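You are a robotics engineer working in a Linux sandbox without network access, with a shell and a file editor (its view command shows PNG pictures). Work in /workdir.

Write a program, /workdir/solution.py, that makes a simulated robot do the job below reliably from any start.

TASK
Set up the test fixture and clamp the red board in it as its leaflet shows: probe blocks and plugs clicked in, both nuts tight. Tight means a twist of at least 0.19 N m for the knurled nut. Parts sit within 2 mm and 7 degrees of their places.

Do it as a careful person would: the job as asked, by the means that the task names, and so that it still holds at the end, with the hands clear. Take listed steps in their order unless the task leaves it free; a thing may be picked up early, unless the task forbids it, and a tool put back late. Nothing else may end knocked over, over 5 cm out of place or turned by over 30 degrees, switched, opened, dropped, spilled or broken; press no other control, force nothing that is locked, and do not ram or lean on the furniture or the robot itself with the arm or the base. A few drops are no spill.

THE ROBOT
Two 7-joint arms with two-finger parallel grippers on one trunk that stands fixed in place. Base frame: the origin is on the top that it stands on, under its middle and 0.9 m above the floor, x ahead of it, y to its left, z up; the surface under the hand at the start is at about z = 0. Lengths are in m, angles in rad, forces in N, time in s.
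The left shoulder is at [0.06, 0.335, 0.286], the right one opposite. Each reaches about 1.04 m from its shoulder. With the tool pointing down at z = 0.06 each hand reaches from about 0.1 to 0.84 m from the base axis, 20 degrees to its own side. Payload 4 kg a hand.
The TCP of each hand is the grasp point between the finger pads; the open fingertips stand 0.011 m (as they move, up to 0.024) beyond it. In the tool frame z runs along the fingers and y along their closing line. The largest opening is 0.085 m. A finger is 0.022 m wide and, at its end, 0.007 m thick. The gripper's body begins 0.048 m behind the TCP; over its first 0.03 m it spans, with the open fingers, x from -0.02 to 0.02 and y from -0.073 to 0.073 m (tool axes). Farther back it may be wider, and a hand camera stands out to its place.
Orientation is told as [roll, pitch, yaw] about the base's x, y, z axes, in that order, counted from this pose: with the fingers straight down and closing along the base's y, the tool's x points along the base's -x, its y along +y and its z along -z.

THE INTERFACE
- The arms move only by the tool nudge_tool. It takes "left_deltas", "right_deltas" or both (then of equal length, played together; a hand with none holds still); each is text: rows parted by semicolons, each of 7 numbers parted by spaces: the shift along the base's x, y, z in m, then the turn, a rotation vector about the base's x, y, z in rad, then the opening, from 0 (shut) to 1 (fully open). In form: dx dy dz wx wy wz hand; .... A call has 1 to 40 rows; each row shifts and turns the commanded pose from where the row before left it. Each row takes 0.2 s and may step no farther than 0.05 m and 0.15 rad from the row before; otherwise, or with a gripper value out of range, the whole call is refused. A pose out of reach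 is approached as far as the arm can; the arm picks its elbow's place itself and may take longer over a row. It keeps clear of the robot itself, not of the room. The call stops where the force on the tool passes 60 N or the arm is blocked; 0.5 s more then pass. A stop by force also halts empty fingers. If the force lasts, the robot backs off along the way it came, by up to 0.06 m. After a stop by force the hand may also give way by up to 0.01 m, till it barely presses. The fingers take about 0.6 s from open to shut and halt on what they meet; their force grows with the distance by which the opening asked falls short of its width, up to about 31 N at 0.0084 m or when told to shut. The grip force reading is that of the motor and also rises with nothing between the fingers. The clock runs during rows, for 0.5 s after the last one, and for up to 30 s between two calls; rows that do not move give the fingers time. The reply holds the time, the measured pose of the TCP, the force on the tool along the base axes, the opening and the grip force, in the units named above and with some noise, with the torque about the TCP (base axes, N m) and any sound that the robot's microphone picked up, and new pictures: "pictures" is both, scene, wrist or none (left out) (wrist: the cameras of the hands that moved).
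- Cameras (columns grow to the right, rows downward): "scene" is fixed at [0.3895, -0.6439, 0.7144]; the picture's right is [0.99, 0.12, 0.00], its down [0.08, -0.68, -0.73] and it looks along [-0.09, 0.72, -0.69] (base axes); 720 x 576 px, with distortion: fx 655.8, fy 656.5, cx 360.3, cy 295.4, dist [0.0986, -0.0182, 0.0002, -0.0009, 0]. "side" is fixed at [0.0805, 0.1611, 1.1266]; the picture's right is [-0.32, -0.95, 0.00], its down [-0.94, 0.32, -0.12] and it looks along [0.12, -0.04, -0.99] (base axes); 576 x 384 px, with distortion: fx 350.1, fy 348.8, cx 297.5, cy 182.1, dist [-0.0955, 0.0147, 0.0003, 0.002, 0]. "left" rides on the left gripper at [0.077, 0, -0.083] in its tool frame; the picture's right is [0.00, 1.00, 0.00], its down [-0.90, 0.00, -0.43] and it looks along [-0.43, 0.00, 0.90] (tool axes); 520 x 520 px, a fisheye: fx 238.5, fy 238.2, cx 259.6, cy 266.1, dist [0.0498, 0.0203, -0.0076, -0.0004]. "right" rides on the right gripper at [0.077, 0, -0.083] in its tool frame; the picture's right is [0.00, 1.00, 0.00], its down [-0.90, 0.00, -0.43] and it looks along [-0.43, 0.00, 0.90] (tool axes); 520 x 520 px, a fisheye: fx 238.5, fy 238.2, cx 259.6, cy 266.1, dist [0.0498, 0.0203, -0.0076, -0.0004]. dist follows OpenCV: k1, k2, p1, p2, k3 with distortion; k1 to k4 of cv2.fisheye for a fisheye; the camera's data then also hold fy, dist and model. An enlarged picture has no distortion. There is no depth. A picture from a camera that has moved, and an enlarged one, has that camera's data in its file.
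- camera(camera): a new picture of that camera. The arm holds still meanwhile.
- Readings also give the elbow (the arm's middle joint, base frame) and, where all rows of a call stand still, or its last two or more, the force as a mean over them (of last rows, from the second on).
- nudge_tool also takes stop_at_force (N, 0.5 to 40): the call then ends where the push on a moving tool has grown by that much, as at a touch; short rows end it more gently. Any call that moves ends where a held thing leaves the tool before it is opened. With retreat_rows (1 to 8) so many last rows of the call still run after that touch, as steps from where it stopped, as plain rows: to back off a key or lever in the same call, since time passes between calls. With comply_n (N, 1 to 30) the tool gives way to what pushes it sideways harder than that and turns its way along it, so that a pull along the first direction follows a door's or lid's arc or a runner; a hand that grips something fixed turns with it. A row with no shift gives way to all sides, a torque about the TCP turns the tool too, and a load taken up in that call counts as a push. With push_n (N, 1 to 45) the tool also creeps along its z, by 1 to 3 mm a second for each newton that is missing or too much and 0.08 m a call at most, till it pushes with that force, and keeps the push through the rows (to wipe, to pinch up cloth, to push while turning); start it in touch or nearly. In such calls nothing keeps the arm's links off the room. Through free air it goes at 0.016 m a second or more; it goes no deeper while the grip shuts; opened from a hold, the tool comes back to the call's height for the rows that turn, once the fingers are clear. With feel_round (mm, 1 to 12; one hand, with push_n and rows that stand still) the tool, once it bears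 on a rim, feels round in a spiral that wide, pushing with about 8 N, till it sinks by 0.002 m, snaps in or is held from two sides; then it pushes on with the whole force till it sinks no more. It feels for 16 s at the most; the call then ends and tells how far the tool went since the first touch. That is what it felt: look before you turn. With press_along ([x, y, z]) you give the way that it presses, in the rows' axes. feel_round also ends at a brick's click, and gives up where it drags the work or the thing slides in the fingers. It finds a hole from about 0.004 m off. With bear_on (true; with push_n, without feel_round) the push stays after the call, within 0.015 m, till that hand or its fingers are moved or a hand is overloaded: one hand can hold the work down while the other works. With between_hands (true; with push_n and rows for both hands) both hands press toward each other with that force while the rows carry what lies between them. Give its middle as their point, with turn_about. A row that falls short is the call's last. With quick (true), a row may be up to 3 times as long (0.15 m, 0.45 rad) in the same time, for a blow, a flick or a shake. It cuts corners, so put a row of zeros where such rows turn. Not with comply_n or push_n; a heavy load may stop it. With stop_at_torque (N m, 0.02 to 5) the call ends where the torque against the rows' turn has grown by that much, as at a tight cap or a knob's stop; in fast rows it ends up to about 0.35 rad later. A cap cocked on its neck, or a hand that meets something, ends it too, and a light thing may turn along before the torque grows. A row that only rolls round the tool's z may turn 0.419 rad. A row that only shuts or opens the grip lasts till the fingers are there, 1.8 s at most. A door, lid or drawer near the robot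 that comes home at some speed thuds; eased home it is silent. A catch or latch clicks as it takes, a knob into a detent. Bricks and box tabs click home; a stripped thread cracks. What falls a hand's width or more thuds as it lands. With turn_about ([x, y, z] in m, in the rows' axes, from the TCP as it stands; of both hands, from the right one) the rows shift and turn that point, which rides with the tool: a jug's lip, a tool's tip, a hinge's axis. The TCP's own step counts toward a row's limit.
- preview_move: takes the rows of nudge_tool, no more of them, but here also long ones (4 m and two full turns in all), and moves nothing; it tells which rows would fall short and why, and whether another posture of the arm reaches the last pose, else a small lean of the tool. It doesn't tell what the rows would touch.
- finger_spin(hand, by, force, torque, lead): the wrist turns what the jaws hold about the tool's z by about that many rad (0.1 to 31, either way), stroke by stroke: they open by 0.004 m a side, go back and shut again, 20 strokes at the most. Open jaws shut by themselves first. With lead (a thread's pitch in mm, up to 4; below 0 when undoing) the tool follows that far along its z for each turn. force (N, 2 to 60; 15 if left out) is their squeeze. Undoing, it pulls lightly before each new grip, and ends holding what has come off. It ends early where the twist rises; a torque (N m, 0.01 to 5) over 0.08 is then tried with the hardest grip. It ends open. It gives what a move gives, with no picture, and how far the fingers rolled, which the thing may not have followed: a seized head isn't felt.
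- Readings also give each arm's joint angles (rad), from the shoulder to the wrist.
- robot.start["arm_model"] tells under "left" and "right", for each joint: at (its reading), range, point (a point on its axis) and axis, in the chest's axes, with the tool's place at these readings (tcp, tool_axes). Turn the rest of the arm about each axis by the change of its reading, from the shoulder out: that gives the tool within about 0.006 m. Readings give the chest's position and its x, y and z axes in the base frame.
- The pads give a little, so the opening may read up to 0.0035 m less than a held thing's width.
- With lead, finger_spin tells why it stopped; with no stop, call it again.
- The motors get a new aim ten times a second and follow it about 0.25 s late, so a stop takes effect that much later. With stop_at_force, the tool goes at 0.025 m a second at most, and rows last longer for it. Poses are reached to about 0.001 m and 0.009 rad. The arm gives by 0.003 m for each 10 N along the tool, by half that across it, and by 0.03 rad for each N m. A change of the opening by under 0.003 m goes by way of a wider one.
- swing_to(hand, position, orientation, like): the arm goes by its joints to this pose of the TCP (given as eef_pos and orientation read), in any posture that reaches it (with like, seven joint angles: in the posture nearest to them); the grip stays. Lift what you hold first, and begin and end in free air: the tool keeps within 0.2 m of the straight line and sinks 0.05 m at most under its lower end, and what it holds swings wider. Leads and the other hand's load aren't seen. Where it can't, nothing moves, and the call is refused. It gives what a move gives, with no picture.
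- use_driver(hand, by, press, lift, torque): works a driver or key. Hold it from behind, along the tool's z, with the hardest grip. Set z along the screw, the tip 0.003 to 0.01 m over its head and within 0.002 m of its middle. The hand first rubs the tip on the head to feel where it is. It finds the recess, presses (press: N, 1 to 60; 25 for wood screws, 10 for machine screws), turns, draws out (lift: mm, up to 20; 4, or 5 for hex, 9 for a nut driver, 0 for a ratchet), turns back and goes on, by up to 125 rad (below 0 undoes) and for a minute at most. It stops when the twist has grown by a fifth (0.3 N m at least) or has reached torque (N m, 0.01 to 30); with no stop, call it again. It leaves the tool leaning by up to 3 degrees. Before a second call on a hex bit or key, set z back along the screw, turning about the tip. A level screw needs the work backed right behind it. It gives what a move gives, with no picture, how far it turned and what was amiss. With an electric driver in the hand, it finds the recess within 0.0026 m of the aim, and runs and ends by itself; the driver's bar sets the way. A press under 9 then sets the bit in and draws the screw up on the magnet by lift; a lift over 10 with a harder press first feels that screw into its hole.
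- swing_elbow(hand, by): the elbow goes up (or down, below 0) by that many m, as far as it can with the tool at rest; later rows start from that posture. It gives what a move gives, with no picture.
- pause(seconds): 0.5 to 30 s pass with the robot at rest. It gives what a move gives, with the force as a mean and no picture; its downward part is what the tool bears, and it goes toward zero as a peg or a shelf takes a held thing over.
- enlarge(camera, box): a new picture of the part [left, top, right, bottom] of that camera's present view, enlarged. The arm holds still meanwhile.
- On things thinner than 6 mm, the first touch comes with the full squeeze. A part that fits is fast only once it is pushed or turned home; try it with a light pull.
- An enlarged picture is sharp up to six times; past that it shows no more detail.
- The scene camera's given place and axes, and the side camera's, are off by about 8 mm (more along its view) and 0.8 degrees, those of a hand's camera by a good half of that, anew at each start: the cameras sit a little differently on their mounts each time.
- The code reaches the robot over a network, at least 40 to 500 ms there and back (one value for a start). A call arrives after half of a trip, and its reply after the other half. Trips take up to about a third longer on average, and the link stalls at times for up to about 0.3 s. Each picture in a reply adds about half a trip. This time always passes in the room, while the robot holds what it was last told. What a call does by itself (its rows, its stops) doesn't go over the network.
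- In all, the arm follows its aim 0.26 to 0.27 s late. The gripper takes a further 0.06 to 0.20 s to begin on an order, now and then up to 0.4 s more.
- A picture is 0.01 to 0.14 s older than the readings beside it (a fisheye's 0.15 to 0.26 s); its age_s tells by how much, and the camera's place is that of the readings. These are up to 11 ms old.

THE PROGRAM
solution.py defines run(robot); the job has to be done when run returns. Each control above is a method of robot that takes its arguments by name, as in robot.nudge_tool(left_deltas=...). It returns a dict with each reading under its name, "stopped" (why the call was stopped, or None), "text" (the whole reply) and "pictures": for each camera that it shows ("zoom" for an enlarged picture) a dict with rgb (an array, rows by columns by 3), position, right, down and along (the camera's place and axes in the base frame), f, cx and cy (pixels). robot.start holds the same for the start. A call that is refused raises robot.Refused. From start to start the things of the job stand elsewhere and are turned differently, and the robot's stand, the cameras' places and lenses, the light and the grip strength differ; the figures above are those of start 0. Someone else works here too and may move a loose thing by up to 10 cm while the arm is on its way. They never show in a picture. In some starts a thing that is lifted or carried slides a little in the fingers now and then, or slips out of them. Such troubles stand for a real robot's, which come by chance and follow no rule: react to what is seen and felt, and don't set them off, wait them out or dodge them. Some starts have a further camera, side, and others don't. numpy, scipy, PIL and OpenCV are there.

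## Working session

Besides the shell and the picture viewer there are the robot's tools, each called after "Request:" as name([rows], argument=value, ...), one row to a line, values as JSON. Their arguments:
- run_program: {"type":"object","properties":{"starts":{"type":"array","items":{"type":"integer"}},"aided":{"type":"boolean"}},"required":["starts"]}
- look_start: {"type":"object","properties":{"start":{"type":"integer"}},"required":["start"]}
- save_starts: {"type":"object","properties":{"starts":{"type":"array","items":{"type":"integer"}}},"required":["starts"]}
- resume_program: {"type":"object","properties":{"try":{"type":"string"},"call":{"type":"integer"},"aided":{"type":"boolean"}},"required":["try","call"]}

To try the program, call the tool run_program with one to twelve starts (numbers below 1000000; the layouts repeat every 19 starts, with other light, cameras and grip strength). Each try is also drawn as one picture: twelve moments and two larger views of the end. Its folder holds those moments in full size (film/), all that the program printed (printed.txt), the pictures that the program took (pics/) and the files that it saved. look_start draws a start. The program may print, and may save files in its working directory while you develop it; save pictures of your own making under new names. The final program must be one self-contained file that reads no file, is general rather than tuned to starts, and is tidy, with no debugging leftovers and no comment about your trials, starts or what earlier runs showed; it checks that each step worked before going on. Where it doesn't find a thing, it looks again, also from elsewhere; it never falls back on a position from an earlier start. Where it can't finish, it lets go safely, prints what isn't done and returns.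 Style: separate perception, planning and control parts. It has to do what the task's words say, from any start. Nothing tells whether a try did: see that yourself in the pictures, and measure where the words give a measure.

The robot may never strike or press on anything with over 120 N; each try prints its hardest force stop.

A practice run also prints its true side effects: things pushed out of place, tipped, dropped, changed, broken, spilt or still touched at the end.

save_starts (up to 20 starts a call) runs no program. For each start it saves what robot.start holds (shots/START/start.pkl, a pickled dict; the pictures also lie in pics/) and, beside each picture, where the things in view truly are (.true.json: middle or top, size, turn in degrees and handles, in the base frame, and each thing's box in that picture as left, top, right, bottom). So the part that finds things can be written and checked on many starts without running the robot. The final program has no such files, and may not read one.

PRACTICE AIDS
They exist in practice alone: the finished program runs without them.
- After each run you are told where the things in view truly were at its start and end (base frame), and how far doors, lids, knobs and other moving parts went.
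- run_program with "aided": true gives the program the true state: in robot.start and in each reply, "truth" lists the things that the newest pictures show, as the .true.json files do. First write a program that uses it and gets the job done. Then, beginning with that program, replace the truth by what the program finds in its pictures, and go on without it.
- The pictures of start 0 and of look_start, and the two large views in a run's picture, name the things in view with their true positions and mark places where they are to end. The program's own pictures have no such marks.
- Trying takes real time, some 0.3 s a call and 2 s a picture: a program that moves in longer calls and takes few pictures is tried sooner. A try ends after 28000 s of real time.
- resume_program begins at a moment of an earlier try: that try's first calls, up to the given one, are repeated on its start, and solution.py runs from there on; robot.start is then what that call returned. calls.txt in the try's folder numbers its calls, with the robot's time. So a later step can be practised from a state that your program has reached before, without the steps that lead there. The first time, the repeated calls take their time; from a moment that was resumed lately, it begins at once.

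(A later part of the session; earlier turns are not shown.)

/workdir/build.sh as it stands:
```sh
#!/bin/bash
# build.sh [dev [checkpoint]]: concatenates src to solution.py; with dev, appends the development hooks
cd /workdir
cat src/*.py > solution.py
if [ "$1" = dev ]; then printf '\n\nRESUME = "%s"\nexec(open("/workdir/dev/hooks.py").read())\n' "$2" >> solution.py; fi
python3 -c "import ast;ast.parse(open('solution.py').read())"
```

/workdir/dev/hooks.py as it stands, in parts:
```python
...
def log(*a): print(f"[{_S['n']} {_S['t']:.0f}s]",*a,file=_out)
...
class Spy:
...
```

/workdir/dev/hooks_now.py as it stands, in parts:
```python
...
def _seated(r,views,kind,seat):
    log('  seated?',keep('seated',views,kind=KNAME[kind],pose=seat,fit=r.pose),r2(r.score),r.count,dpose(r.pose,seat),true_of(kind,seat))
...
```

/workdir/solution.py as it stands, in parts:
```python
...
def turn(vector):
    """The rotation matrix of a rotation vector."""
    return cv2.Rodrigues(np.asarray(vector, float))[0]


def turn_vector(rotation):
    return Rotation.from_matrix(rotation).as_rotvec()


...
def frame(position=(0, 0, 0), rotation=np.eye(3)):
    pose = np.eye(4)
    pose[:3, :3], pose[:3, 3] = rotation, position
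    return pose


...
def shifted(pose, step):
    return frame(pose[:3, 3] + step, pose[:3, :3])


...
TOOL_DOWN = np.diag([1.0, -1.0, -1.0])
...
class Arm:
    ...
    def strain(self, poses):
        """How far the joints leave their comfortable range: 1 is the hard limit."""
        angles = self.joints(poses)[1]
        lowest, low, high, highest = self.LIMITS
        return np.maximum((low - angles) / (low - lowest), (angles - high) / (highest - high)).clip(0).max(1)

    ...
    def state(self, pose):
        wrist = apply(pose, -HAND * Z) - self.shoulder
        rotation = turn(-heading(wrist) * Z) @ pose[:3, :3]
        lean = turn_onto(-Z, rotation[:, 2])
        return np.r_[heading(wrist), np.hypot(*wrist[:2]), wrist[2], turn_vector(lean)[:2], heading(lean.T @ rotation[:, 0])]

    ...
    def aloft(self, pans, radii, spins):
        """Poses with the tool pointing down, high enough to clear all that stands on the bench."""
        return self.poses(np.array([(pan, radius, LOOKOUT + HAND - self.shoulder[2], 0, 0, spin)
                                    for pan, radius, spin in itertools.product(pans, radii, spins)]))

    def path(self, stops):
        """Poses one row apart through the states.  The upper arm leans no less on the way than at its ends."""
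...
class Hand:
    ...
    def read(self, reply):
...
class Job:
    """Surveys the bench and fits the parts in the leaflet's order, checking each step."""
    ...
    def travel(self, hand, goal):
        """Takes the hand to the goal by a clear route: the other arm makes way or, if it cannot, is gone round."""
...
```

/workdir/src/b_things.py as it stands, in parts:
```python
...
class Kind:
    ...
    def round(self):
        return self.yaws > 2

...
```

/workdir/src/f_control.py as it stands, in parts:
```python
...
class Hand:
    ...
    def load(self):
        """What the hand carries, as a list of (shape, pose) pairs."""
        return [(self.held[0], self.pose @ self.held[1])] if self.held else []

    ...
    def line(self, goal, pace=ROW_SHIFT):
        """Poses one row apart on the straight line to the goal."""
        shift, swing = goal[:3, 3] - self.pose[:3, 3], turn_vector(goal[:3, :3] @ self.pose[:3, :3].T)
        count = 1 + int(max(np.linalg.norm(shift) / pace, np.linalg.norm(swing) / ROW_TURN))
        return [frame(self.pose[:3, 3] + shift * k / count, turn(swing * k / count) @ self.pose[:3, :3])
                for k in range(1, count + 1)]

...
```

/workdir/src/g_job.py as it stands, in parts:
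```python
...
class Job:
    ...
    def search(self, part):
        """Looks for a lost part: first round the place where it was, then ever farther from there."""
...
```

```bash
cd /workdir; python3 dev/show.py '017_start27' -j | cut -c1-330 | head -40; python3 dev/show.py '017_start[23][034]' odd; python3 dev/show.py '017_start[23][034]' 'NUT TEST|finger'| cut -c1-200
```

```text
== 017_start27
[68 51s] calib [(([-0.9, -0.8, 1.6]), ([-0.8, 4. , 3.6])), (([0.3, -1.1, -1.3]), ([4.1, -2.1, -0.5]))] [-2.4 -0.1 0] [0 0 -0.1] n 6
[68 51s] NOTE steel-pin:0.49 white-plug:0.48 white-post:0.44 dark-plate:0.43 n 16 lost []
[68 51s] PLAN red probe block L seat 0.21 lean 0 0 w 15.8 short 0 real 260
[78 100s] calib [(([-1.2, -2.2, 0.7]), ([-5.3, 4.5, 5.]))] [-0.1 0.1 0] [0 0 -0.1] n 5
[78 100s] again red probe block
[78 100s] PLAN red probe block L seat 0.21 lean 0 0 w 15.8 short 0 real 305
[82 108s] confirm v001 0.82 [0.1 0.3 0] [0 0 -0.2] at [520.5 315.3 9.5] tilt 0 true[-0.5 -0.3 2.5] t0
[85 114s] took w 16.3 of 15.8 [0.7 0 0.3]
[87 117s] fixture v002 0.75 286 [0.2 0.5 0.1] [0 0 0.]
[88 117s] held v003 0.83 68 [-0.5 0.2 0] [0.1 -0.2 -0.1] true[-0.3 -0.1 2.5] t1
[90 121s] l 5 push6 f [398.9 153.6 61.9] F [-0.5, 0.4, 2.5] w 0.0163 [0.878, 0.604, 0.56, 2.073, -0.557, 0.607, -1.503] heard: snap
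[91 122s] drive True heights [11.6 -0.4 -0.5] moved [0.1 0.8 -12.1] [-0.3 -0.1 0]
[94 126s] fixture v004 0.85 152 [-0.3 0 0.1] [0 0 -0.1]
[94 126s] seated? v005 0.89 80 [0. 0.2 0] [0. 0 0.3] true[-0.6 -0.4 2.2] t0
[94 126s] SEATED red probe block
[94 126s] PLAN yellow probe block L seat 2.77 lean 45 45 w 29.7 short 0 real 340
[97 132s] l 5 [109.7 410.3 101.4] F [0.2, 0.0, 0.3] w 0.0388 [-1.047, 0.724, 0.771, 2.391, -0.494, 1.115, 0.487] left hand out of reach, approached as far as the arm can: row 3 (row 3: the arm would meet the robot's body; short by 0.022 m and 0.0 rad)
[97 132s] TROUBLE the left hand was stopped on its way
[98 134s] l 5 [108.8 409.9 143.1] F [0.5, -0.4, 0.2] w 0.0388 [-0.974, 0.592, 0.859, 2.368, -0.389, 1.234, 0.394] left hand out of reach, approached as far as the arm can: row 3 (row 3: the arm would meet the robot's body; short by 0.009 m and 0.0 rad)
[99 135s] PLAN yellow probe block L seat 3.47 lean 45 45 w 15.8 short 0 real 354
[101 143s] l 15 [108.8 409.9 142.9] F [0.2, -0.8, 0.3] w 0.0249 [-1.265, 0.494, 0.44, 2.36, -0.291, 1.148, 0.147] left hand out of reach, approached as far as the arm can: row 1 (row 1: the arm would meet the robot's body; short by 0.008 m and 0.087 rad)
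[101 143s] TROUBLE the left hand was stopped on its way
[101 143s] PLAN yellow probe block L seat 3.77 lean 45 45 w 29.7 short 0 real 365
[104 152s] l 12 [97.5 414.5 90.6] F [0.5, -0.2, -0.7] w 0.039 [-1.346, 0.668, 0.398, 2.372, -0.353, 0.977, 0.257] left hand out of reach, approached as far as the arm can: row 10 (row 10: the arm would meet the robot's body; short by 0.011 m and 0.0 rad)
[104 152s] TROUBLE the left hand was stopped on its way
[105 153s] l 5 [97.7 414.3 91.] F [-0.2, 0.2, 0.2] w 0.039 [-1.349, 0.675, 0.396, 2.368, -0.351, 0.986, 0.258] left hand out of reach, approached as far as the arm can: row 1 (row 1: the arm would meet the robot's body; short by 0.015 m and 0.0 rad)
[105 153s] PLAN yellow probe block L seat 4.47 lean 45 45 w 15.8 short 0 real 380
[106 160s] l 24 [97.6 414.2 91.8] F [0.5, -0.9, -0.1] w 0.0247 [-1.349, 0.672, 0.398, 2.367, -0.349, 0.988, 0.257] left hand out of reach, approached as far as the arm can: row 1 (row 1: the arm would meet the robot's body; short by 0.038 m and 0.0 rad)
[106 160s] TROUBLE the left hand was stopped on its way
[107 162s] PLAN yellow probe block L seat 4.77 lean 45 45 w 29.7 short 0 real 393
[110 172s] l 12 [97.7 414.7 90.] F [-0.1, -0.1, -0.3] w 0.0389 [-1.347, 0.674, 0.393, 2.368, -0.351, 0.979, 0.253] left hand out of reach, approached as far as the arm can: row 10 (row 10: the arm would meet the robot's body; short by 0.009 m and 0.0 rad)
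[110 172s] TROUBLE the left hand was stopped on its way
[111 174s] PLAN yellow probe block L seat 5.47 lean 45 45 w 15.8 short 0 real 409
[112 181s] l 15 [96.7 414.5 141.] F [-0.2, 0.1, 0.4] w 0.0248 [-1.299, 0.506, 0.443, 2.344, -0.264, 1.15, 0.164] left hand out of reach, approached as far as the arm can: row 1 (row 1: the arm would meet the robot's body; short by 0.008 m and 0.07 rad)
[112 181s] TROUBLE the left hand was stopped on its way
[112 181s] PLAN yellow probe block L seat 5.77 lean 45 45 w 29.7 short 0 real 421
[115 193s] l 12 [97.9 414.4 92.9] F [0.5, 0.2, -0.4] w 0.0388 [-1.335, 0.667, 0.41, 2.37, -0.353, 0.991, 0.26] left hand out of reach, approached as far as the arm can: row 10 (row 10: the arm would meet the robot's body; short by 0.012 m and 0.0 rad)
[115 193s] TROUBLE the left hand was stopped on its way
[116 194s] PLAN yellow probe block L seat 6.47 lean 45 45 w 15.8 short 0 real 440
== 017_start20
[376 1028s] again white plug
[404 1097s] END real 1743
== 017_start33
[159 241s] r 4 [149.5 392.2 73.5] F [-0.4, 0.8, -0.1] w 0.0205 right hand out of reach, approached as far as the arm can: row 2 (row 2: the arm would meet the robot's bod
[160 242s] r 6 {'stop_at_force': 6} [149.6 392.2 60.8] F [-0.3, 0.3, -0.2] w 0.0205 right hand out of reach, approached as far as the arm can: row 2 (row 2: the arm would
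[160 242s] TROUBLE the fingers met something
[357 544s] drive False heights [22.8 18.9 13.2] moved [0.6 -1.5 -9.6] [0.1 -0.1 0.7]
[389 774s] PLAN right knurled nut L STAGE 0.58 lean 27 27 w 26.0 short 0 real 1268
[402 800s] again right knurled nut
[458 1079s] again white plug
[488 1148s] END real 1859
== 017_start34
[291 592s] PLAN left knurled nut L STAGE 0.34 lean 19 18 w 26.0 short 0 real 902
[303 621s] again left knurled nut
[308 634s] TROUBLE it is not where it was
[351 896s] PLAN right knurled nut R STAGE 0.33 lean 18 18 w 26.0 short 0 real 1354
[363 921s] again right knurled nut
[441 1276s] END real 1960
== 017_start20
[311 617s] finger l 1 {'by': 31, 'lead': 1, 'torque': 0.3} [334.5 289.8 116.3] F [0.6, 0.0, 0.7] w 0.0391 fingers rolled: 15.184 | strokes: 6
[313 691s] finger l 1 {'by': 31, 'lead': 1, 'torque': 0.3} [334.6 290.2 113.8] F [0.3, 0.8, 0.0] w 0.0382 fingers rolled: 15.708 | strokes: 6
[315 745s] finger l 1 {'by': 31, 'lead': 1, 'torque': 0.3} [334.2 289.9 113.] F [-0.1, 0.2, 0.2] w 0.0372 fingers rolled: 7.645 | strokes: 5 | stopped: the twist at the wrist rose to the torque asked 
[336 844s] finger r 1 {'by': 31, 'lead': 1, 'torque': 0.3} [319.1 106.8 115.3] F [-0.2, -0.2, 0.1] w 0.0385 fingers rolled: 17.279 | strokes: 6
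[338 918s] finger r 1 {'by': 31, 'lead': 1, 'torque': 0.3} [318.9 106.2 113.4] F [-0.2, -0.1, 0.3] w 0.0385 fingers rolled: 15.708 | strokes: 6
[340 960s] finger r 1 {'by': 31, 'lead': 1, 'torque': 0.3} [319.1 106.2 113.2] F [-0.1, 0.2, -0.3] w 0.0391 fingers rolled: 5.376 | strokes: 4 | stopped: the twist at the wrist rose to the torque aske
[388 1055s] NUT TEST left knurled nut
[389 1067s] finger r 1 {'by': 3, 'lead': 1, 'torque': 0.22} [333.9 290.1 113.3] F [-0.3, -0.4, -0.1] w 0.0384 fingers rolled: 0.192 | strokes: 2 | stopped: the twist at the wrist rose to the torque as
[398 1079s] NUT TEST right knurled nut
[399 1090s] finger r 1 {'by': 3, 'lead': 1, 'torque': 0.22} [319.7 106.3 112.7] F [-0.4, 0.1, 1.5] w 0.0379 fingers rolled: 0.035 | strokes: 2 | stopped: the twist at the wrist rose to the torque aske
== 017_start33
[160 242s] TROUBLE the fingers met something
[382 646s] finger l 1 {'by': 31, 'lead': 1, 'torque': 0.3} [380.6 321.1 115.] F [-0.2, 0.0, -0.3] w 0.039 fingers rolled: 15.184 | strokes: 6
[384 719s] finger l 1 {'by': 31, 'lead': 1, 'torque': 0.3} [380.2 321.4 113.4] F [-0.6, -0.5, -0.6] w 0.0364 fingers rolled: 15.708 | strokes: 6
[386 772s] finger l 1 {'by': 31, 'lead': 1, 'torque': 0.3} [379.9 321.7 114.] F [-0.4, 0.8, 1.4] w 0.0364 fingers rolled: 7.645 | strokes: 5 | stopped: the twist at the wrist rose to the torque asked 
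[418 894s] finger r 1 {'by': 31, 'lead': 1, 'torque': 0.3} [379.1 137.8 115.2] F [0.2, 0.4, 0.2] w 0.0363 fingers rolled: 14.486 | strokes: 6
[420 968s] finger r 1 {'by': 31, 'lead': 1, 'torque': 0.3} [379.8 138.4 113.] F [0.8, 0.8, -0.2] w 0.037 fingers rolled: 15.708 | strokes: 6
[422 1021s] finger r 1 {'by': 31, 'lead': 1, 'torque': 0.3} [379.6 137.8 113.2] F [0.2, 0.1, 1.1] w 0.037 fingers rolled: 8.081 | strokes: 5 | stopped: the twist at the wrist rose to the torque asked 
[470 1103s] NUT TEST left knurled nut
[471 1114s] finger l 1 {'by': 3, 'lead': 1, 'torque': 0.22} [380.1 321.8 113.4] F [0.1, 0.0, 0.1] w 0.0371 fingers rolled: 0.017 | strokes: 2 | stopped: the twist at the wrist rose to the torque asked
[482 1130s] NUT TEST right knurled nut
[483 1142s] finger l 1 {'by': 3, 'lead': 1, 'torque': 0.22} [379.8 137.8 111.2] F [0.1, 0.3, 0.6] w 0.0385 fingers rolled: 0.192 | strokes: 2 | stopped: the twist at the wrist rose to the torque asked
== 017_start34
[344 764s] finger r 1 {'by': 31, 'lead': 1, 'torque': 0.3} [379.6 221.8 117.3] F [0.5, -1.5, 0.1] w 0.0372 fingers rolled: 13.963 | strokes: 5
[346 825s] finger r 1 {'by': 31, 'lead': 1, 'torque': 0.3} [380.2 222.8 116.5] F [0.6, 0.4, -0.3] w 0.0362 fingers rolled: 12.566 | strokes: 5
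[348 893s] finger r 1 {'by': 31, 'lead': 1, 'torque': 0.3} [379.4 222.4 113.3] F [-0.4, -0.9, 0.3] w 0.0362 fingers rolled: 11.676 | strokes: 6 | stopped: the twist at the wrist rose to the torque ask
[378 1009s] finger r 1 {'by': 31, 'lead': 1, 'torque': 0.3} [381.2 38.5 118.] F [1.3, 0.3, -0.7] w 0.0363 fingers rolled: 14.661 | strokes: 6
[380 1071s] finger r 1 {'by': 31, 'lead': 1, 'torque': 0.3} [380. 38.2 116.9] F [0.7, -0.6, 0.0] w 0.0363 fingers rolled: 12.566 | strokes: 5
[382 1139s] finger r 1 {'by': 31, 'lead': 1, 'torque': 0.3} [380.7 37.9 116.2] F [-0.6, 0.1, -0.9] w 0.0372 fingers rolled: 10.786 | strokes: 6 | stopped: the twist at the wrist rose to the torque ask
[425 1228s] NUT TEST left knurled nut
[426 1241s] finger r 1 {'by': 3, 'lead': 1, 'torque': 0.22} [380.2 221.9 113.5] F [-0.8, 0.2, 0.4] w 0.039 fingers rolled: 0.297 | strokes: 2 | stopped: the twist at the wrist rose to the torque asked
[435 1256s] NUT TEST right knurled nut
[436 1269s] finger r 1 {'by': 3, 'lead': 1, 'torque': 0.22} [379.4 38.3 114.] F [-1.0, 0.1, 0.2] w 0.0392 fingers rolled: 0.367 | strokes: 2 | stopped: the twist at the wrist rose to the torque asked 
```

```bash
cd /workdir && python3 - <<'E'
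import pickle,numpy as np,glob
for s in (27,33):
    d=pickle.load(open(f'runs/017_start{s}/start.pkl','rb'))
    for side in('left','right'):
        m=d['arm_model'][side]; print(s,side,np.round(np.array(m['point'][:2])+d['chest position'],3))
import re
for s in (20,33,34):
    out=[]
    for f in sorted(glob.glob(f'runs/017_start{s}/v*_seated.pkl')):
        d=pickle.load(open(f,'rb'))
        if d['kind'] in('nut','plug'):
            T=d['truth']; T=T['things'] if isinstance(T,dict) else T
            out.append((d['n'],[(round(t['centre'][1],2),t['yaw']) for t in T if 'nut' in t['name'] and t['centre'][2]>0.08]))
    print(s,out)
E
python3 dev/show.py 017_start33 150 175 -j | cut -c1-330; ls runs/017_start27/film
```

```text
27 left [[0.06  0.33  0.158]
 [0.061 0.335 0.286]]
27 right [[ 0.06  -0.33   0.158]
 [ 0.064 -0.333  0.286]]
33 left [[0.06  0.33  0.158]
 [0.06  0.335 0.286]]
33 right [[ 0.06  -0.33   0.158]
 [ 0.064 -0.334  0.286]]
20 [(318, [(0.29, 7.0)]), (343, [(0.29, 7.0), (0.11, -38.0)]), (360, [(0.29, 7.0), (0.11, -38.0)]), (376, [(0.29, 7.0), (0.11, -38.0)]), (380, [(0.29, 7.0), (0.11, -38.0)]), (384, [(0.29, 7.0), (0.11, -38.0)]), (395, [(0.29, 5.0), (0.11, -38.0)])]
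33 [(389, [(0.32, 67.0)]), (425, [(0.14, -33.0), (0.32, 67.0)]), (441, [(0.14, -33.0), (0.32, 67.0)]), (458, [(0.14, -33.0), (0.32, 67.0)]), (462, [(0.14, -33.0), (0.32, 67.0)]), (467, [(0.14, -33.0), (0.32, 67.0)]), (478, [(0.14, -33.0), (0.32, 66.0)])]
34 [(351, [(0.22, 93.0)]), (385, [(0.04, -135.0), (0.22, 93.0)]), (401, [(0.04, -135.0), (0.22, 94.0)]), (418, [(0.04, -135.0), (0.22, 94.0)]), (422, [(0.04, -135.0), (0.22, 94.0)]), (432, [(0.04, -135.0), (0.22, 91.0)])]
== 017_start33
[152 229s] fixture v019 0.66 185 [0.1 0.3 0.1] [0 0 0.]
[152 229s] seated? v020 0.87 81 [0 -0.3 0] [0 0 -0.2] true[-0.7 0.7 2.2] t0
[152 229s] SEATED orange probe block
[152 229s] PLAN front locating pin R seat 0.36 lean 18 18 w 12.0 short 0 real 428
[158 239s] confirm v021 0.73 [-0.6 -0.1 0] [0 0 -0.] at [149.6 390.4 14.8] tilt 0 true[-0.6 0.6 1.2] t0
[159 241s] r 4 [149.5 392.2 73.5] F [-0.4, 0.8, -0.1] w 0.0205 [1.318, 1.148, -0.01, 0.717, -0.311, 1.166, -1.854] right hand out of reach, approached as far as the arm can: row 2 (row 2: the arm would meet the robot's body; short by 0.011 m and 0.0 rad)
[160 242s] r 6 {'stop_at_force': 6} [149.6 392.2 60.8] F [-0.3, 0.3, -0.2] w 0.0205 [1.318, 1.161, -0.012, 0.731, -0.312, 1.141, -1.845] right hand out of reach, approached as far as the arm can: row 2 (row 2: the arm would meet the robot's body; short by 0.005 m and 0.0 rad)
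[160 242s] TROUBLE the fingers met something
[161 244s] PLAN front locating pin R seat 0.59 lean 27 27 w 12.0 short 0 real 445
[166 256s] confirm v022 0.73 [1.4 -0.5 0] [0 0 -0.] at [151. 389.9 14.8] tilt 0 true[-2. 1.1 1.2] t0
[169 261s] took w 11.9 of 12.0 [0.8 0 -0.3]
[171 264s] fixture v023 0.66 182 [0.2 -1. 0] [0. 0 0.]
[172 264s] held v024 0.79 57 [-0.2 0.2 -0.1] [0. 0 0.] true[-2.1 1.6 0.9] t0
[175 269s] drive True heights [12.5 0 -0.1] moved [0.4 0.2 -12.6] [0.1 0 0.1]
00_0s.png
01_22s.png
02_35s.png
03_85s.png
04_106s.png
05_119s.png
06_141s.png
07_161s.png
08_193s.png
09_227s.png
10_252s.png
11_294s.png
```

View /workdir/runs/017_start27/film.png

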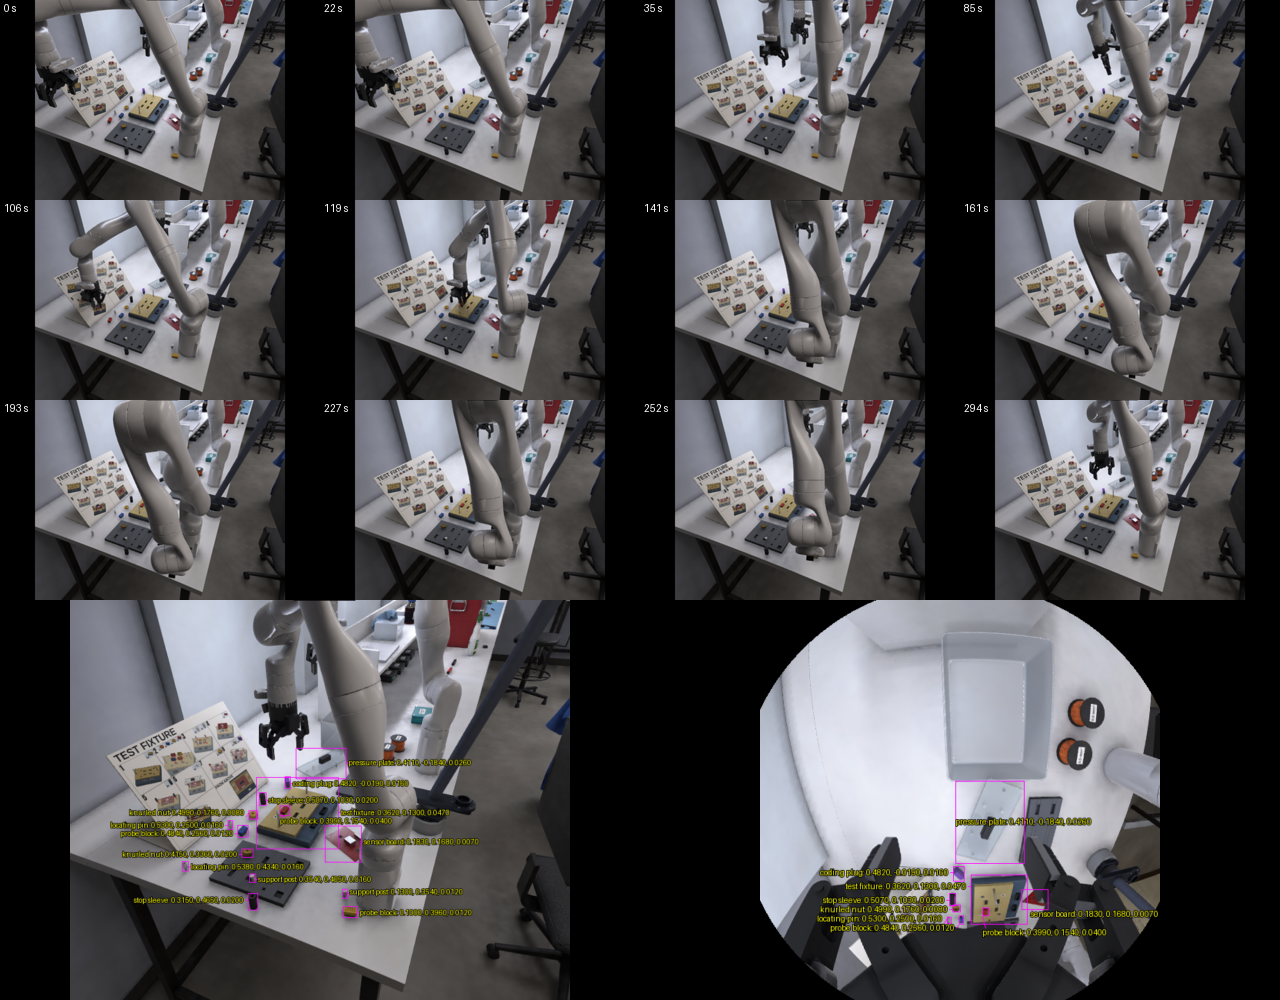

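```bash
cd /workdir && cat > dev/exp_probe.py <<'E'
def rows_to(hand, poses, opening):
    return "; ".join(" ".join(f"{v:.5f}" for v in (*(b-a)[:3,3], *turn_vector(b[:3,:3]@a[:3,:3].T), opening)) for a,b in zip([hand.pose,*poses],poses))
def run(robot):
    spy=_S['spy']=Spy(robot); job=Job(spy); w=job.world; w.furnishings=[]; L,R=job.hands; res=[]
    base=L.arm.shoulder*[1,1,0]-[0,0.005,0]
    def pose(phi,r,z,lean,spin,side=0):
        out=turn(Z*phi)@X
        return frame(base+r*out+z*Z, turn(np.cross(Z,out)*lean)@turn(out*side)@turn(Z*(phi+spin))@TOOL_DOWN)
    def probe(hand,phi,z,lean,spin,opening):
        a,b=pose(phi,0.2,z,lean,spin),pose(phi,0.04,z,lean,spin)
        if hand.arm.strain(np.array([pose(phi,0.12,z,lean,spin)]))[0]>=1: return
        far=max(r for r in np.arange(0.12,0.201,0.01) if hand.arm.strain(np.array([pose(phi,r,z,lean,spin)]))[0]<1); a=pose(phi,far,z,lean,spin)
        way=list(hand.arm.path([hand.arm.state(hand.pose),hand.arm.state(shifted(a,(0.25-z)*Z))]))
        way=way[3::4]+[way[-1],a,b]
        try: t=robot.preview_move(**{hand.side+'_deltas':rows_to(hand,way,opening)})['text']
        except robot.Refused as e: t='REFUSED '+str(e)
        res.append(dict(side=hand.side,phi=phi,z=z,lean=lean,spin=spin,opening=opening,far=far,n=len(way),text=t,a=a,b=b))
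        pickle.dump(res,open('probe.pkl','wb'))
    job.travel(R,R.arm.aloft([0.0],[0.41],[0.])[0]); job.travel(L,L.arm.aloft([0.7],[0.41],[0.])[0])
    for z,lean,spin,op in itertools.product((0.035,0.1),np.radians([35,45,55,63]),np.radians([0,60,-90,90]),(0.3,0.6)):
        probe(L,1.0,z,lean,spin,op)
    for phi,lean,spin in itertools.product((-1.5,-1.0,0,0.5,1.6),np.radians([35,50]),np.radians([0,90])): probe(L,phi,0.035,lean,spin,0.3)
    job.travel(L,L.arm.aloft([1.3],[0.41],[0.])[0]); job.travel(R,R.arm.aloft([0.9],[0.41],[0.])[0])
    for phi,lean,spin in itertools.product((-1.5,-1.0,-0.5,0,0.5,1.0),np.radians([0,10,20,35,50]),np.radians([0,90,-90])): probe(R,phi,0.035,lean,spin,0.3)
    log('n',len(res))
E
cat > exp.sh <<'E'
#!/bin/bash
# exp.sh file [checkpoint]: dev build with an experiment exec'd after the hooks
cd /workdir; ./build.sh dev "$2"; printf 'exec(open("/workdir/dev/%s").read())\n' "$1" >> solution.py
E
chmod +x exp.sh; ./exp.sh exp_probe.py
```

```text
(no output)
```

Request:
run_program(starts=[27], aided=true)

```text
start 27: the program ran to its end; ended at 44 s after 136 calls; force stops 0; side effects: none; picture: runs/018_start27/film.png
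truly, at the start (base frame, m): test fixture middle [0.362, 0.13, 0.047], turned -90.0 degrees; locating pin middle [0.53, 0.25, 0.016], turned 111.0 degrees; support post middle [0.13, 0.354, 0.012], turned 8.0 degrees; stop sleeve middle [0.315, 0.465, 0.02], turned -41.0 degrees; locating pin middle [0.538, 0.434, 0.016], turned -88.0 degrees; support post middle [0.354, 0.405, 0.016], turned -110.0 degrees; stop sleeve middle [0.507, 0.103, 0.02], turned 30.0 degrees; sensor board middle [0.183, 0.168, 0.007], turned -27.0 degrees; pressure plate middle [0.411, -0.184, 0.026], turned -111.0 degrees; probe block middle [0.52, 0.315, 0.012], turned -71.0 degrees; probe block middle [0.1, 0.396, 0.012], turned -165.0 degrees; probe block middle [0.484, 0.256, 0.012], turned 90.0 degrees; probe block middle [0.076, 0.194, 0.012], turned -109.0 degrees; knurled nut middle [0.499, 0.176, 0.008], turned 2.0 degrees; knurled nut middle [0.415, 0.336, 0.02], turned 1.0 degrees; coding plug middle [0.482, -0.019, 0.016], turned 125.0 degrees
truly, at the end (base frame, m): test fixture middle [0.362, 0.13, 0.047], turned -90.0 degrees; locating pin middle [0.53, 0.25, 0.016], turned 111.0 degrees; support post middle [0.13, 0.354, 0.012], turned 8.0 degrees; stop sleeve middle [0.315, 0.465, 0.02], turned -41.0 degrees; locating pin middle [0.538, 0.434, 0.016], turned -88.0 degrees; support post middle [0.354, 0.405, 0.016], turned -110.0 degrees; stop sleeve middle [0.507, 0.103, 0.02], turned 30.0 degrees; sensor board middle [0.183, 0.168, 0.007], turned -27.0 degrees; pressure plate middle [0.411, -0.184, 0.026], turned -111.0 degrees; probe block middle [0.52, 0.315, 0.012], turned -71.0 degrees; probe block middle [0.1, 0.396, 0.012], turned -165.0 degrees; probe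 block middle [0.484, 0.256, 0.012], turned 90.0 degrees; probe block middle [0.076, 0.194, 0.012], turned -109.0 degrees; knurled nut middle [0.499, 0.176, 0.008], turned 2.0 degrees; knurled nut middle [0.415, 0.336, 0.02], turned 1.0 degrees; coding plug middle [0.482, -0.019, 0.016], turned 125.0 degrees
```

```bash
cd /workdir && python3 - <<'E'
import pickle,numpy as np,re
R=pickle.load(open('runs/018_start27/probe.pkl','rb')); print(len(R)); print(R[0]['text'][:900]); print(R[-1]['text'][:900])
E
```

```text
132
left hand would fall short: row 4 (row 4: joint 4 at its end (1 is at the shoulder); short by 0.022 m and 0.0 rad; no clear posture reaches the last pose from here)
right hand would fall short: row 4, 5, 6, 7 (row 4: joint 4 at its end (1 is at the shoulder); short by 0.062 m and 0.262 rad; no clear posture reaches the last pose from here)
```

```bash
cd /workdir && python3 - <<'E'
import pickle,numpy as np,re
R=pickle.load(open('runs/018_start27/probe.pkl','rb')); line=[]
for r in R:
    m=re.search(r'\(row (\d+): (.*?); short by ([\d.]+) m and ([\d.]+) rad; (.*)\)',r['text'])
    s=f"{r['side'][0]} ph{r['phi']} z{r['z']*1000:.0f} L{np.degrees(r['lean']):.0f} s{np.degrees(r['spin']):.0f} o{r['opening']}:"
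    if not m: s+=r['text'][:40]
    else: s+=f" {'' if int(m[1])==r['n'] else 'EARLY'} {'body' if 'body' in m[2] else m[2][:7]} {40+1000*float(m[3]):.0f} {m[4]}"
    line.append(s)
for i in range(0,len(line),4): print(' | '.join(line[i:i+4]))
E
```

```text
l ph1.0 z35 L35 s0 o0.3:  joint 4 62 0.0 | l ph1.0 z35 L35 s0 o0.6:  joint 4 62 0.0 | l ph1.0 z35 L35 s60 o0.3:  body 108 0.0 | l ph1.0 z35 L35 s60 o0.6:  body 108 0.0
l ph1.0 z35 L35 s-90 o0.3:  body 113 0.0 | l ph1.0 z35 L35 s-90 o0.6:  body 113 0.0 | l ph1.0 z35 L35 s90 o0.3:  body 112 0.0 | l ph1.0 z35 L35 s90 o0.6:  body 112 0.0
l ph1.0 z35 L45 s0 o0.3:  body 60 0.0 | l ph1.0 z35 L45 s0 o0.6:  body 60 0.0 | l ph1.0 z35 L45 s60 o0.3:  body 104 0.0 | l ph1.0 z35 L45 s60 o0.6:  body 104 0.0
l ph1.0 z35 L45 s-90 o0.3:  body 108 0.0 | l ph1.0 z35 L45 s-90 o0.6:  body 108 0.0 | l ph1.0 z35 L45 s90 o0.3:  body 107 0.0 | l ph1.0 z35 L45 s90 o0.6:  body 107 0.0
l ph1.0 z35 L55 s0 o0.3:  body 60 0.0 | l ph1.0 z35 L55 s0 o0.6:  body 60 0.0 | l ph1.0 z35 L55 s60 o0.3:  body 99 0.0 | l ph1.0 z35 L55 s60 o0.6:  body 99 0.0
l ph1.0 z35 L55 s-90 o0.3:  body 101 0.0 | l ph1.0 z35 L55 s-90 o0.6:  body 101 0.0 | l ph1.0 z35 L55 s90 o0.3:  body 102 0.0 | l ph1.0 z35 L55 s90 o0.6:  body 102 0.0
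l ph1.0 z35 L63 s0 o0.3:  body 59 0.0 | l ph1.0 z35 L63 s0 o0.6:  body 59 0.0 | l ph1.0 z35 L63 s60 o0.3:  body 94 0.0 | l ph1.0 z35 L63 s60 o0.6:  body 94 0.0
l ph1.0 z35 L63 s-90 o0.3:  body 96 0.0 | l ph1.0 z35 L63 s-90 o0.6:  body 96 0.0 | l ph1.0 z35 L63 s90 o0.3:  body 97 0.0 | l ph1.0 z35 L63 s90 o0.6:  body 97 0.0
l ph1.0 z100 L35 s0 o0.3:  joint 4 64 0.0 | l ph1.0 z100 L35 s0 o0.6:  joint 4 64 0.0 | l ph1.0 z100 L35 s60 o0.3:  body 107 0.0 | l ph1.0 z100 L35 s60 o0.6:  body 107 0.0
l ph1.0 z100 L35 s-90 o0.3:  body 112 0.0 | l ph1.0 z100 L35 s-90 o0.6:  body 112 0.0 | l ph1.0 z100 L35 s90 o0.3:  body 113 0.0 | l ph1.0 z100 L35 s90 o0.6:  body 113 0.0
l ph1.0 z100 L45 s0 o0.3:  body 59 0.0 | l ph1.0 z100 L45 s0 o0.6:  body 59 0.0 | l ph1.0 z100 L45 s60 o0.3:  body 103 0.0 | l ph1.0 z100 L45 s60 o0.6:  body 103 0.0
l ph1.0 z100 L45 s-90 o0.3:  body 106 0.0 | l ph1.0 z100 L45 s-90 o0.6:  body 106 0.0 | l ph1.0 z100 L45 s90 o0.3:  body 106 0.0 | l ph1.0 z100 L45 s90 o0.6:  body 106 0.0
l ph1.0 z100 L55 s0 o0.3:  body 58 0.0 | l ph1.0 z100 L55 s0 o0.6:  body 58 0.0 | l ph1.0 z100 L55 s60 o0.3:  body 99 0.0 | l ph1.0 z100 L55 s60 o0.6:  body 99 0.0
l ph1.0 z100 L55 s-90 o0.3:  body 101 0.0 | l ph1.0 z100 L55 s-90 o0.6:  body 101 0.0 | l ph1.0 z100 L55 s90 o0.3:  body 101 0.0 | l ph1.0 z100 L55 s90 o0.6:  body 101 0.0
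l ph1.0 z100 L63 s0 o0.3:  body 58 0.0 | l ph1.0 z100 L63 s0 o0.6:  body 58 0.0 | l ph1.0 z100 L63 s60 o0.3:  body 94 0.0 | l ph1.0 z100 L63 s60 o0.6:  body 94 0.0
l ph1.0 z100 L63 s-90 o0.3:  body 97 0.0 | l ph1.0 z100 L63 s-90 o0.6:  body 97 0.0 | l ph1.0 z100 L63 s90 o0.3:  body 96 0.0 | l ph1.0 z100 L63 s90 o0.6:  body 96 0.0
l ph-1.5 z35 L35 s0 o0.3:  joint 4 57 0.0 | l ph-1.5 z35 L35 s90 o0.3:  body 95 0.0 | l ph-1.5 z35 L50 s0 o0.3:  body 47 0.0 | l ph-1.5 z35 L50 s90 o0.3:  body 88 0.0
l ph-1.0 z35 L35 s0 o0.3:  joint 4 59 0.0 | l ph-1.0 z35 L35 s90 o0.3:  body 99 0.0 | l ph-1.0 z35 L50 s0 o0.3:  body 54 0.0 | l ph-1.0 z35 L50 s90 o0.3:  body 90 0.0
l ph0 z35 L35 s0 o0.3:  joint 4 65 0.0 | l ph0 z35 L35 s90 o0.3:  body 106 0.0 | l ph0 z35 L50 s0 o0.3:  body 63 0.0 | l ph0 z35 L50 s90 o0.3:  body 99 0.0
l ph0.5 z35 L35 s0 o0.3:  joint 4 69 0.0 | l ph0.5 z35 L35 s90 o0.3:  body 111 0.0 | l ph0.5 z35 L50 s0 o0.3:  body 63 0.0 | l ph0.5 z35 L50 s90 o0.3:  body 104 0.0
l ph1.6 z35 L35 s0 o0.3:  joint 4 62 0.0 | l ph1.6 z35 L35 s90 o0.3:  body 110 0.0 | l ph1.6 z35 L50 s0 o0.3:  body 62 0.0 | l ph1.6 z35 L50 s90 o0.3:  body 101 0.0
r ph-1.5 z35 L0 s90 o0.3:  body 121 0.0 | r ph-1.5 z35 L0 s-90 o0.3:  body 122 0.0 | r ph-1.5 z35 L10 s90 o0.3:  body 112 0.0 | r ph-1.5 z35 L10 s-90 o0.3:  body 114 0.0
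r ph-1.5 z35 L20 s0 o0.3:  body 70 0.0 | r ph-1.5 z35 L20 s90 o0.3:  body 103 0.0 | r ph-1.5 z35 L20 s-90 o0.3:  body 105 0.0 | r ph-1.0 z35 L0 s0 o0.3:  body 107 0.0
r ph-1.0 z35 L0 s90 o0.3:  body 124 0.0 | r ph-1.0 z35 L0 s-90 o0.3:  body 125 0.0 | r ph-1.0 z35 L10 s0 o0.3:  body 87 0.0 | r ph-1.0 z35 L10 s90 o0.3:  body 116 0.0
r ph-1.0 z35 L10 s-90 o0.3:  body 117 0.0 | r ph-1.0 z35 L20 s0 o0.3:  body 72 0.0 | r ph-1.0 z35 L20 s90 o0.3:  body 106 0.0 | r ph-1.0 z35 L35 s0 o0.3:  body 51 0.0
r ph-1.0 z35 L35 s90 o0.3:  body 97 0.0 | r ph-1.0 z35 L35 s-90 o0.3:  body 97 0.0 | r ph-1.0 z35 L50 s0 o0.3:  body 51 0.0 | r ph-1.0 z35 L50 s90 o0.3:  body 87 0.0
r ph-1.0 z35 L50 s-90 o0.3:  body 89 0.0 | r ph-0.5 z35 L0 s0 o0.3:  the arm 106 0.0 | r ph-0.5 z35 L0 s90 o0.3:  body 129 0.0 | r ph-0.5 z35 L0 s-90 o0.3:  body 128 0.0
r ph-0.5 z35 L10 s0 o0.3:  body 91 0.0 | r ph-0.5 z35 L10 s90 o0.3:  body 120 0.0 | r ph-0.5 z35 L20 s0 o0.3:  body 76 0.0 | r ph-0.5 z35 L20 s90 o0.3:  body 110 0.0
r ph-0.5 z35 L35 s0 o0.3:  body 56 0.0 | r ph-0.5 z35 L35 s90 o0.3:  body 101 0.0 | r ph-0.5 z35 L35 s-90 o0.3:  body 101 0.0 | r ph-0.5 z35 L50 s0 o0.3:  body 56 0.0
r ph-0.5 z35 L50 s90 o0.3:  body 92 0.0 | r ph-0.5 z35 L50 s-90 o0.3:  body 94 0.0 | r ph0 z35 L0 s0 o0.3:  body 111 0.0 | r ph0 z35 L0 s90 o0.3:  body 132 0.0
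r ph0 z35 L10 s0 o0.3: EARLY joint 4 61 0.052 | r ph0 z35 L10 s90 o0.3: EARLY joint 4 63 0.052 | r ph0 z35 L10 s-90 o0.3: EARLY joint 4 63 0.157 | r ph0 z35 L20 s0 o0.3: EARLY joint 4 78 0.105
r ph0 z35 L20 s90 o0.3: EARLY the arm 44 0.0 | r ph0 z35 L20 s-90 o0.3: EARLY joint 4 79 0.262 | r ph0 z35 L35 s0 o0.3: EARLY joint 4 68 0.087 | r ph0 z35 L35 s90 o0.3: EARLY joint 4 69 0.07
r ph0 z35 L35 s-90 o0.3: EARLY joint 6 75 0.244 | r ph0.5 z35 L0 s0 o0.3: EARLY joint 4 102 0.052 | r ph0.5 z35 L0 s90 o0.3: EARLY joint 4 107 0.175 | r ph0.5 z35 L0 s-90 o0.3: EARLY joint 4 102 0.262
```

```bash
cd /workdir && cat > dev/exp_probe.py <<'E'
def rows_to(hand, poses, opening):
    return "; ".join(" ".join(f"{v:.5f}" for v in (*(b-a)[:3,3], *turn_vector(b[:3,:3]@a[:3,:3].T), opening)) for a,b in zip([hand.pose,*poses],poses))
def run(robot):
    spy=_S['spy']=Spy(robot); job=Job(spy); w=job.world; w.furnishings=[]; L,R=job.hands; res=[]
    def pose(base,phi,r,z,lean,spin,side=0):
        out=turn(Z*phi)@X
        return frame(np.array(base)+r*out+z*Z, turn(np.cross(Z,out)*lean)@turn(out*side)@turn(Z*(phi+spin))@TOOL_DOWN)
    def probe(hand,base,phi,z,lean,spin,side=0,near=0.04):
        P=lambda r:pose(base,phi,r,z,lean,spin,side)
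        ok=[r for r in np.arange(near,0.221,0.01) if hand.arm.strain(np.array([P(r)]))[0]<0.95]
        if len(ok)<6 or max(ok)<0.14: return
        a,b=P(max(ok)),P(min(ok))
        way=list(hand.arm.path([hand.arm.state(hand.pose),hand.arm.state(shifted(a,(0.15-z)*Z))]))
        way=way[3::4]+[way[-1],a,b]
        try: t=robot.preview_move(**{hand.side+'_deltas':rows_to(hand,way,0.3)})['text']
        except robot.Refused as e: t='REFUSED '+str(e)
        res.append(dict(side=hand.side,base=base,phi=phi,z=z,lean=lean,spin=spin,near=min(ok),n=len(way),text=t,a=a,b=b))
        pickle.dump(res,open('probe.pkl','wb'))
    job.travel(L,L.arm.aloft([1.3],[0.41],[0.])[0]); job.travel(R,R.arm.aloft([0.6],[0.41],[0.])[0])
    for phi,lean,spin in itertools.product((-1.5,-1.0,-0.5,0,0.6),np.radians([0,20,40]),np.radians([0,45,90])): probe(R,(0,0,0),phi,0.035,lean,spin,near=0.02)
    for phi,lean,spin,side in itertools.product((-1.0,0,0.8,1.6),np.radians([40,55]),np.radians([30,90]),(0,0.4)): probe(R,(0.06,-0.33,0),phi,0.035,lean,spin,side)
    job.travel(R,R.arm.aloft([-1.0],[0.41],[0.])[0]); job.travel(L,L.arm.aloft([0.],[0.41],[0.])[0])
    for phi,lean,spin in itertools.product((1.5,1.0,0.5),np.radians([0,20,40]),np.radians([0,90])): probe(L,(0,0,0),phi,0.035,lean,spin,near=0.02)
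    for phi,lean,spin,side in itertools.product((0.2,1.0),np.radians([35,55]),np.radians([-45,20,45]),(-0.5,0,0.5)): probe(L,(0.06,0.33,0),phi,0.035,lean,spin,side)
    log('n',len(res))
E
./exp.sh exp_probe.py
```

```text
(no output)
```

Request:
run_program(starts=[27], aided=true)

```text
start 27: the program crashed; ended at 29 s after 62 calls; force stops 0; side effects: none; picture: runs/019_start27/film.png
truly, at the start (base frame, m): test fixture middle [0.362, 0.13, 0.047], turned -90.0 degrees; locating pin middle [0.53, 0.25, 0.016], turned 111.0 degrees; support post middle [0.13, 0.354, 0.012], turned 8.0 degrees; stop sleeve middle [0.315, 0.465, 0.02], turned -41.0 degrees; locating pin middle [0.538, 0.434, 0.016], turned -88.0 degrees; support post middle [0.354, 0.405, 0.016], turned -110.0 degrees; stop sleeve middle [0.507, 0.103, 0.02], turned 30.0 degrees; sensor board middle [0.183, 0.168, 0.007], turned -27.0 degrees; pressure plate middle [0.411, -0.184, 0.026], turned -111.0 degrees; probe block middle [0.52, 0.315, 0.012], turned -71.0 degrees; probe block middle [0.1, 0.396, 0.012], turned -165.0 degrees; probe block middle [0.484, 0.256, 0.012], turned 90.0 degrees; probe block middle [0.076, 0.194, 0.012], turned -109.0 degrees; knurled nut middle [0.499, 0.176, 0.008], turned 2.0 degrees; knurled nut middle [0.415, 0.336, 0.02], turned 1.0 degrees; coding plug middle [0.482, -0.019, 0.016], turned 125.0 degrees
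truly, at the end (base frame, m): test fixture middle [0.362, 0.13, 0.047], turned -90.0 degrees; locating pin middle [0.53, 0.25, 0.016], turned 111.0 degrees; support post middle [0.13, 0.354, 0.012], turned 8.0 degrees; stop sleeve middle [0.315, 0.465, 0.02], turned -41.0 degrees; locating pin middle [0.538, 0.434, 0.016], turned -88.0 degrees; support post middle [0.354, 0.405, 0.016], turned -110.0 degrees; stop sleeve middle [0.507, 0.103, 0.02], turned 30.0 degrees; sensor board middle [0.183, 0.168, 0.007], turned -27.0 degrees; pressure plate middle [0.411, -0.184, 0.026], turned -111.0 degrees; probe block middle [0.52, 0.315, 0.012], turned -71.0 degrees; probe block middle [0.1, 0.396, 0.012], turned -165.0 degrees; probe block middle [0.484, 0.256, 0.012], turned 90.0 degrees; probe block middle [0.076, 0.194, 0.012], turned -109.0 degrees; knurled nut middle [0.499, 0.176, 0.008], turned 2.0 degrees; knurled nut middle [0.415, 0.336, 0.02], turned 1.0 degrees; coding plug middle [0.482, -0.019, 0.016], turned 125.0 degrees
Traceback (most recent call last):
  File "<string>", line 22, in run
  File "solution.py", line 1611, in travel
    raise Trouble(f"the {hand.side} hand was stopped on its way")
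<run_path>.Trouble: the right hand was stopped on its way
```

```bash
cd /workdir && python3 dev/show.py 019_start27 -j | grep -v previe | cut -c1-330 | tail -5; python3 - <<'E'
import pickle,numpy as np,re
R=pickle.load(open('runs/019_start27/probe.pkl','rb')); line=[]
for r in R:
    m=re.search(r'\(row (\d+): (.*?); short by ([\d.]+) m and ([\d.]+) rad',r['text'])
    s=f"{r['side'][0]}{'M' if r['base'][0]==0 else 'B'} ph{r['phi']} L{np.degrees(r['lean']):.0f} s{np.degrees(r['spin']):.0f}:"
    if not m: s+=f" free to {r['near']*1000:.0f}"
    else: s+=f" {'' if int(m[1])==r['n'] else 'EARLY'} {'body' if 'body' in m[2] else m[2][:7]} {1000*(r['near']+float(m[3])):.0f}"
    line.append(s)
for i in range(0,len(line),5): print(' | '.join(line[i:i+5]))
E
```

```text
== 019_start27
[3 29s] r 24 [477. -363.7 380.6] F [0.3, 0.9, 0.3] w 0.0852 [0.501, 0.297, 0.841, 1.354, -0.229, 1.587, 0.23] the right forearm leant on something, up to 33 N | stops so far: 1 | row 10 (right hand): the arm was blocked
[3 29s] TROUBLE the right hand was stopped on its way
rM ph-0.5 L0 s0:  body 68 | rM ph-0.5 L0 s45:  body 90 | rM ph-0.5 L0 s90:  body 110 | rM ph-0.5 L20 s0:  body 48 | rM ph-0.5 L20 s45:  body 92
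rM ph-0.5 L20 s90:  body 106 | rM ph-0.5 L40 s0:  body 48 | rM ph-0.5 L40 s45:  body 78 | rM ph-0.5 L40 s90:  body 80 | rM ph0 L0 s0:  body 69
rM ph0 L0 s45:  body 90 | rM ph0 L0 s90:  body 112 | rM ph0 L20 s0:  body 49 | rM ph0 L20 s45:  body 92 | rM ph0 L20 s90:  body 104
rM ph0 L40 s0:  body 50 | rM ph0 L40 s45:  body 79 | rM ph0 L40 s90:  body 78 | rM ph0.6 L0 s0:  body 70 | rM ph0.6 L0 s45:  body 91
rM ph0.6 L0 s90:  body 110 | rM ph0.6 L20 s0:  body 49 | rM ph0.6 L20 s45:  body 92 | rM ph0.6 L20 s90:  body 104 | rM ph0.6 L40 s0:  body 50
rM ph0.6 L40 s45:  body 77 | rM ph0.6 L40 s90:  body 80 | rB ph-1.0 L40 s30:  body 81 | rB ph-1.0 L40 s30:  body 73 | rB ph-1.0 L40 s90:  body 104
rB ph-1.0 L40 s90:  body 105 | rB ph-1.0 L55 s30:  body 78 | rB ph-1.0 L55 s30:  body 66 | rB ph-1.0 L55 s90:  body 96 | rB ph-1.0 L55 s90:  body 99
rB ph0 L40 s30:  body 79 | rB ph0 L40 s30:  body 69 | rB ph0 L40 s90:  body 104 | rB ph0 L40 s90:  body 106 | rB ph0 L55 s30:  body 75
rB ph0 L55 s30:  body 62 | rB ph0 L55 s90:  body 95 | rB ph0 L55 s90:  body 98 | rB ph0.8 L40 s30:  body 75 | rB ph0.8 L40 s30:  body 64
rB ph0.8 L40 s90:  body 101 | rB ph0.8 L40 s90:  body 103 | rB ph0.8 L55 s30:  body 70 | rB ph0.8 L55 s30:  body 58 | rB ph0.8 L55 s90:  body 93
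rB ph0.8 L55 s90:  body 96 | rB ph1.6 L40 s30: EARLY body 74 | rB ph1.6 L40 s30:  body 61 | rB ph1.6 L40 s90: EARLY body 81 | rB ph1.6 L40 s90:  body 99
rB ph1.6 L55 s30: EARLY body 49 | rB ph1.6 L55 s30: EARLY body 68 | rB ph1.6 L55 s90: EARLY body 56 | rB ph1.6 L55 s90: EARLY body 108
```

```bash
cd /workdir && ls runs/019_start27/film; cat runs/019_start27/calls.txt | grep -v preview | cut -c1-260 | tail -3; python3 -c "
from PIL import Image
import glob
f=sorted(glob.glob('runs/019_start27/film/*.png'))[-1]; im=Image.open(f); print(im.size)
a=Image.open('runs/019_start27/pics/000_side.png') if glob.glob('runs/019_start27/pics/000_side.png') else None
print(glob.glob('runs/019_start27/pics/*.png'))"
```

```text
00_0s.png
01_0s.png
02_12s.png
03_12s.png
04_17s.png
05_17s.png
06_22s.png
07_22s.png
08_29s.png
09_29s.png
10_29s.png
11_29s.png
1 11.6 s nudge_tool
2 16.8 s nudge_tool
62 29.1 s nudge_tool
(640, 400)
['runs/019_start27/pics/000_scene.png', 'runs/019_start27/pics/000_left.png', 'runs/019_start27/pics/000_right.png', 'runs/019_start27/pics/000_side.png']
```

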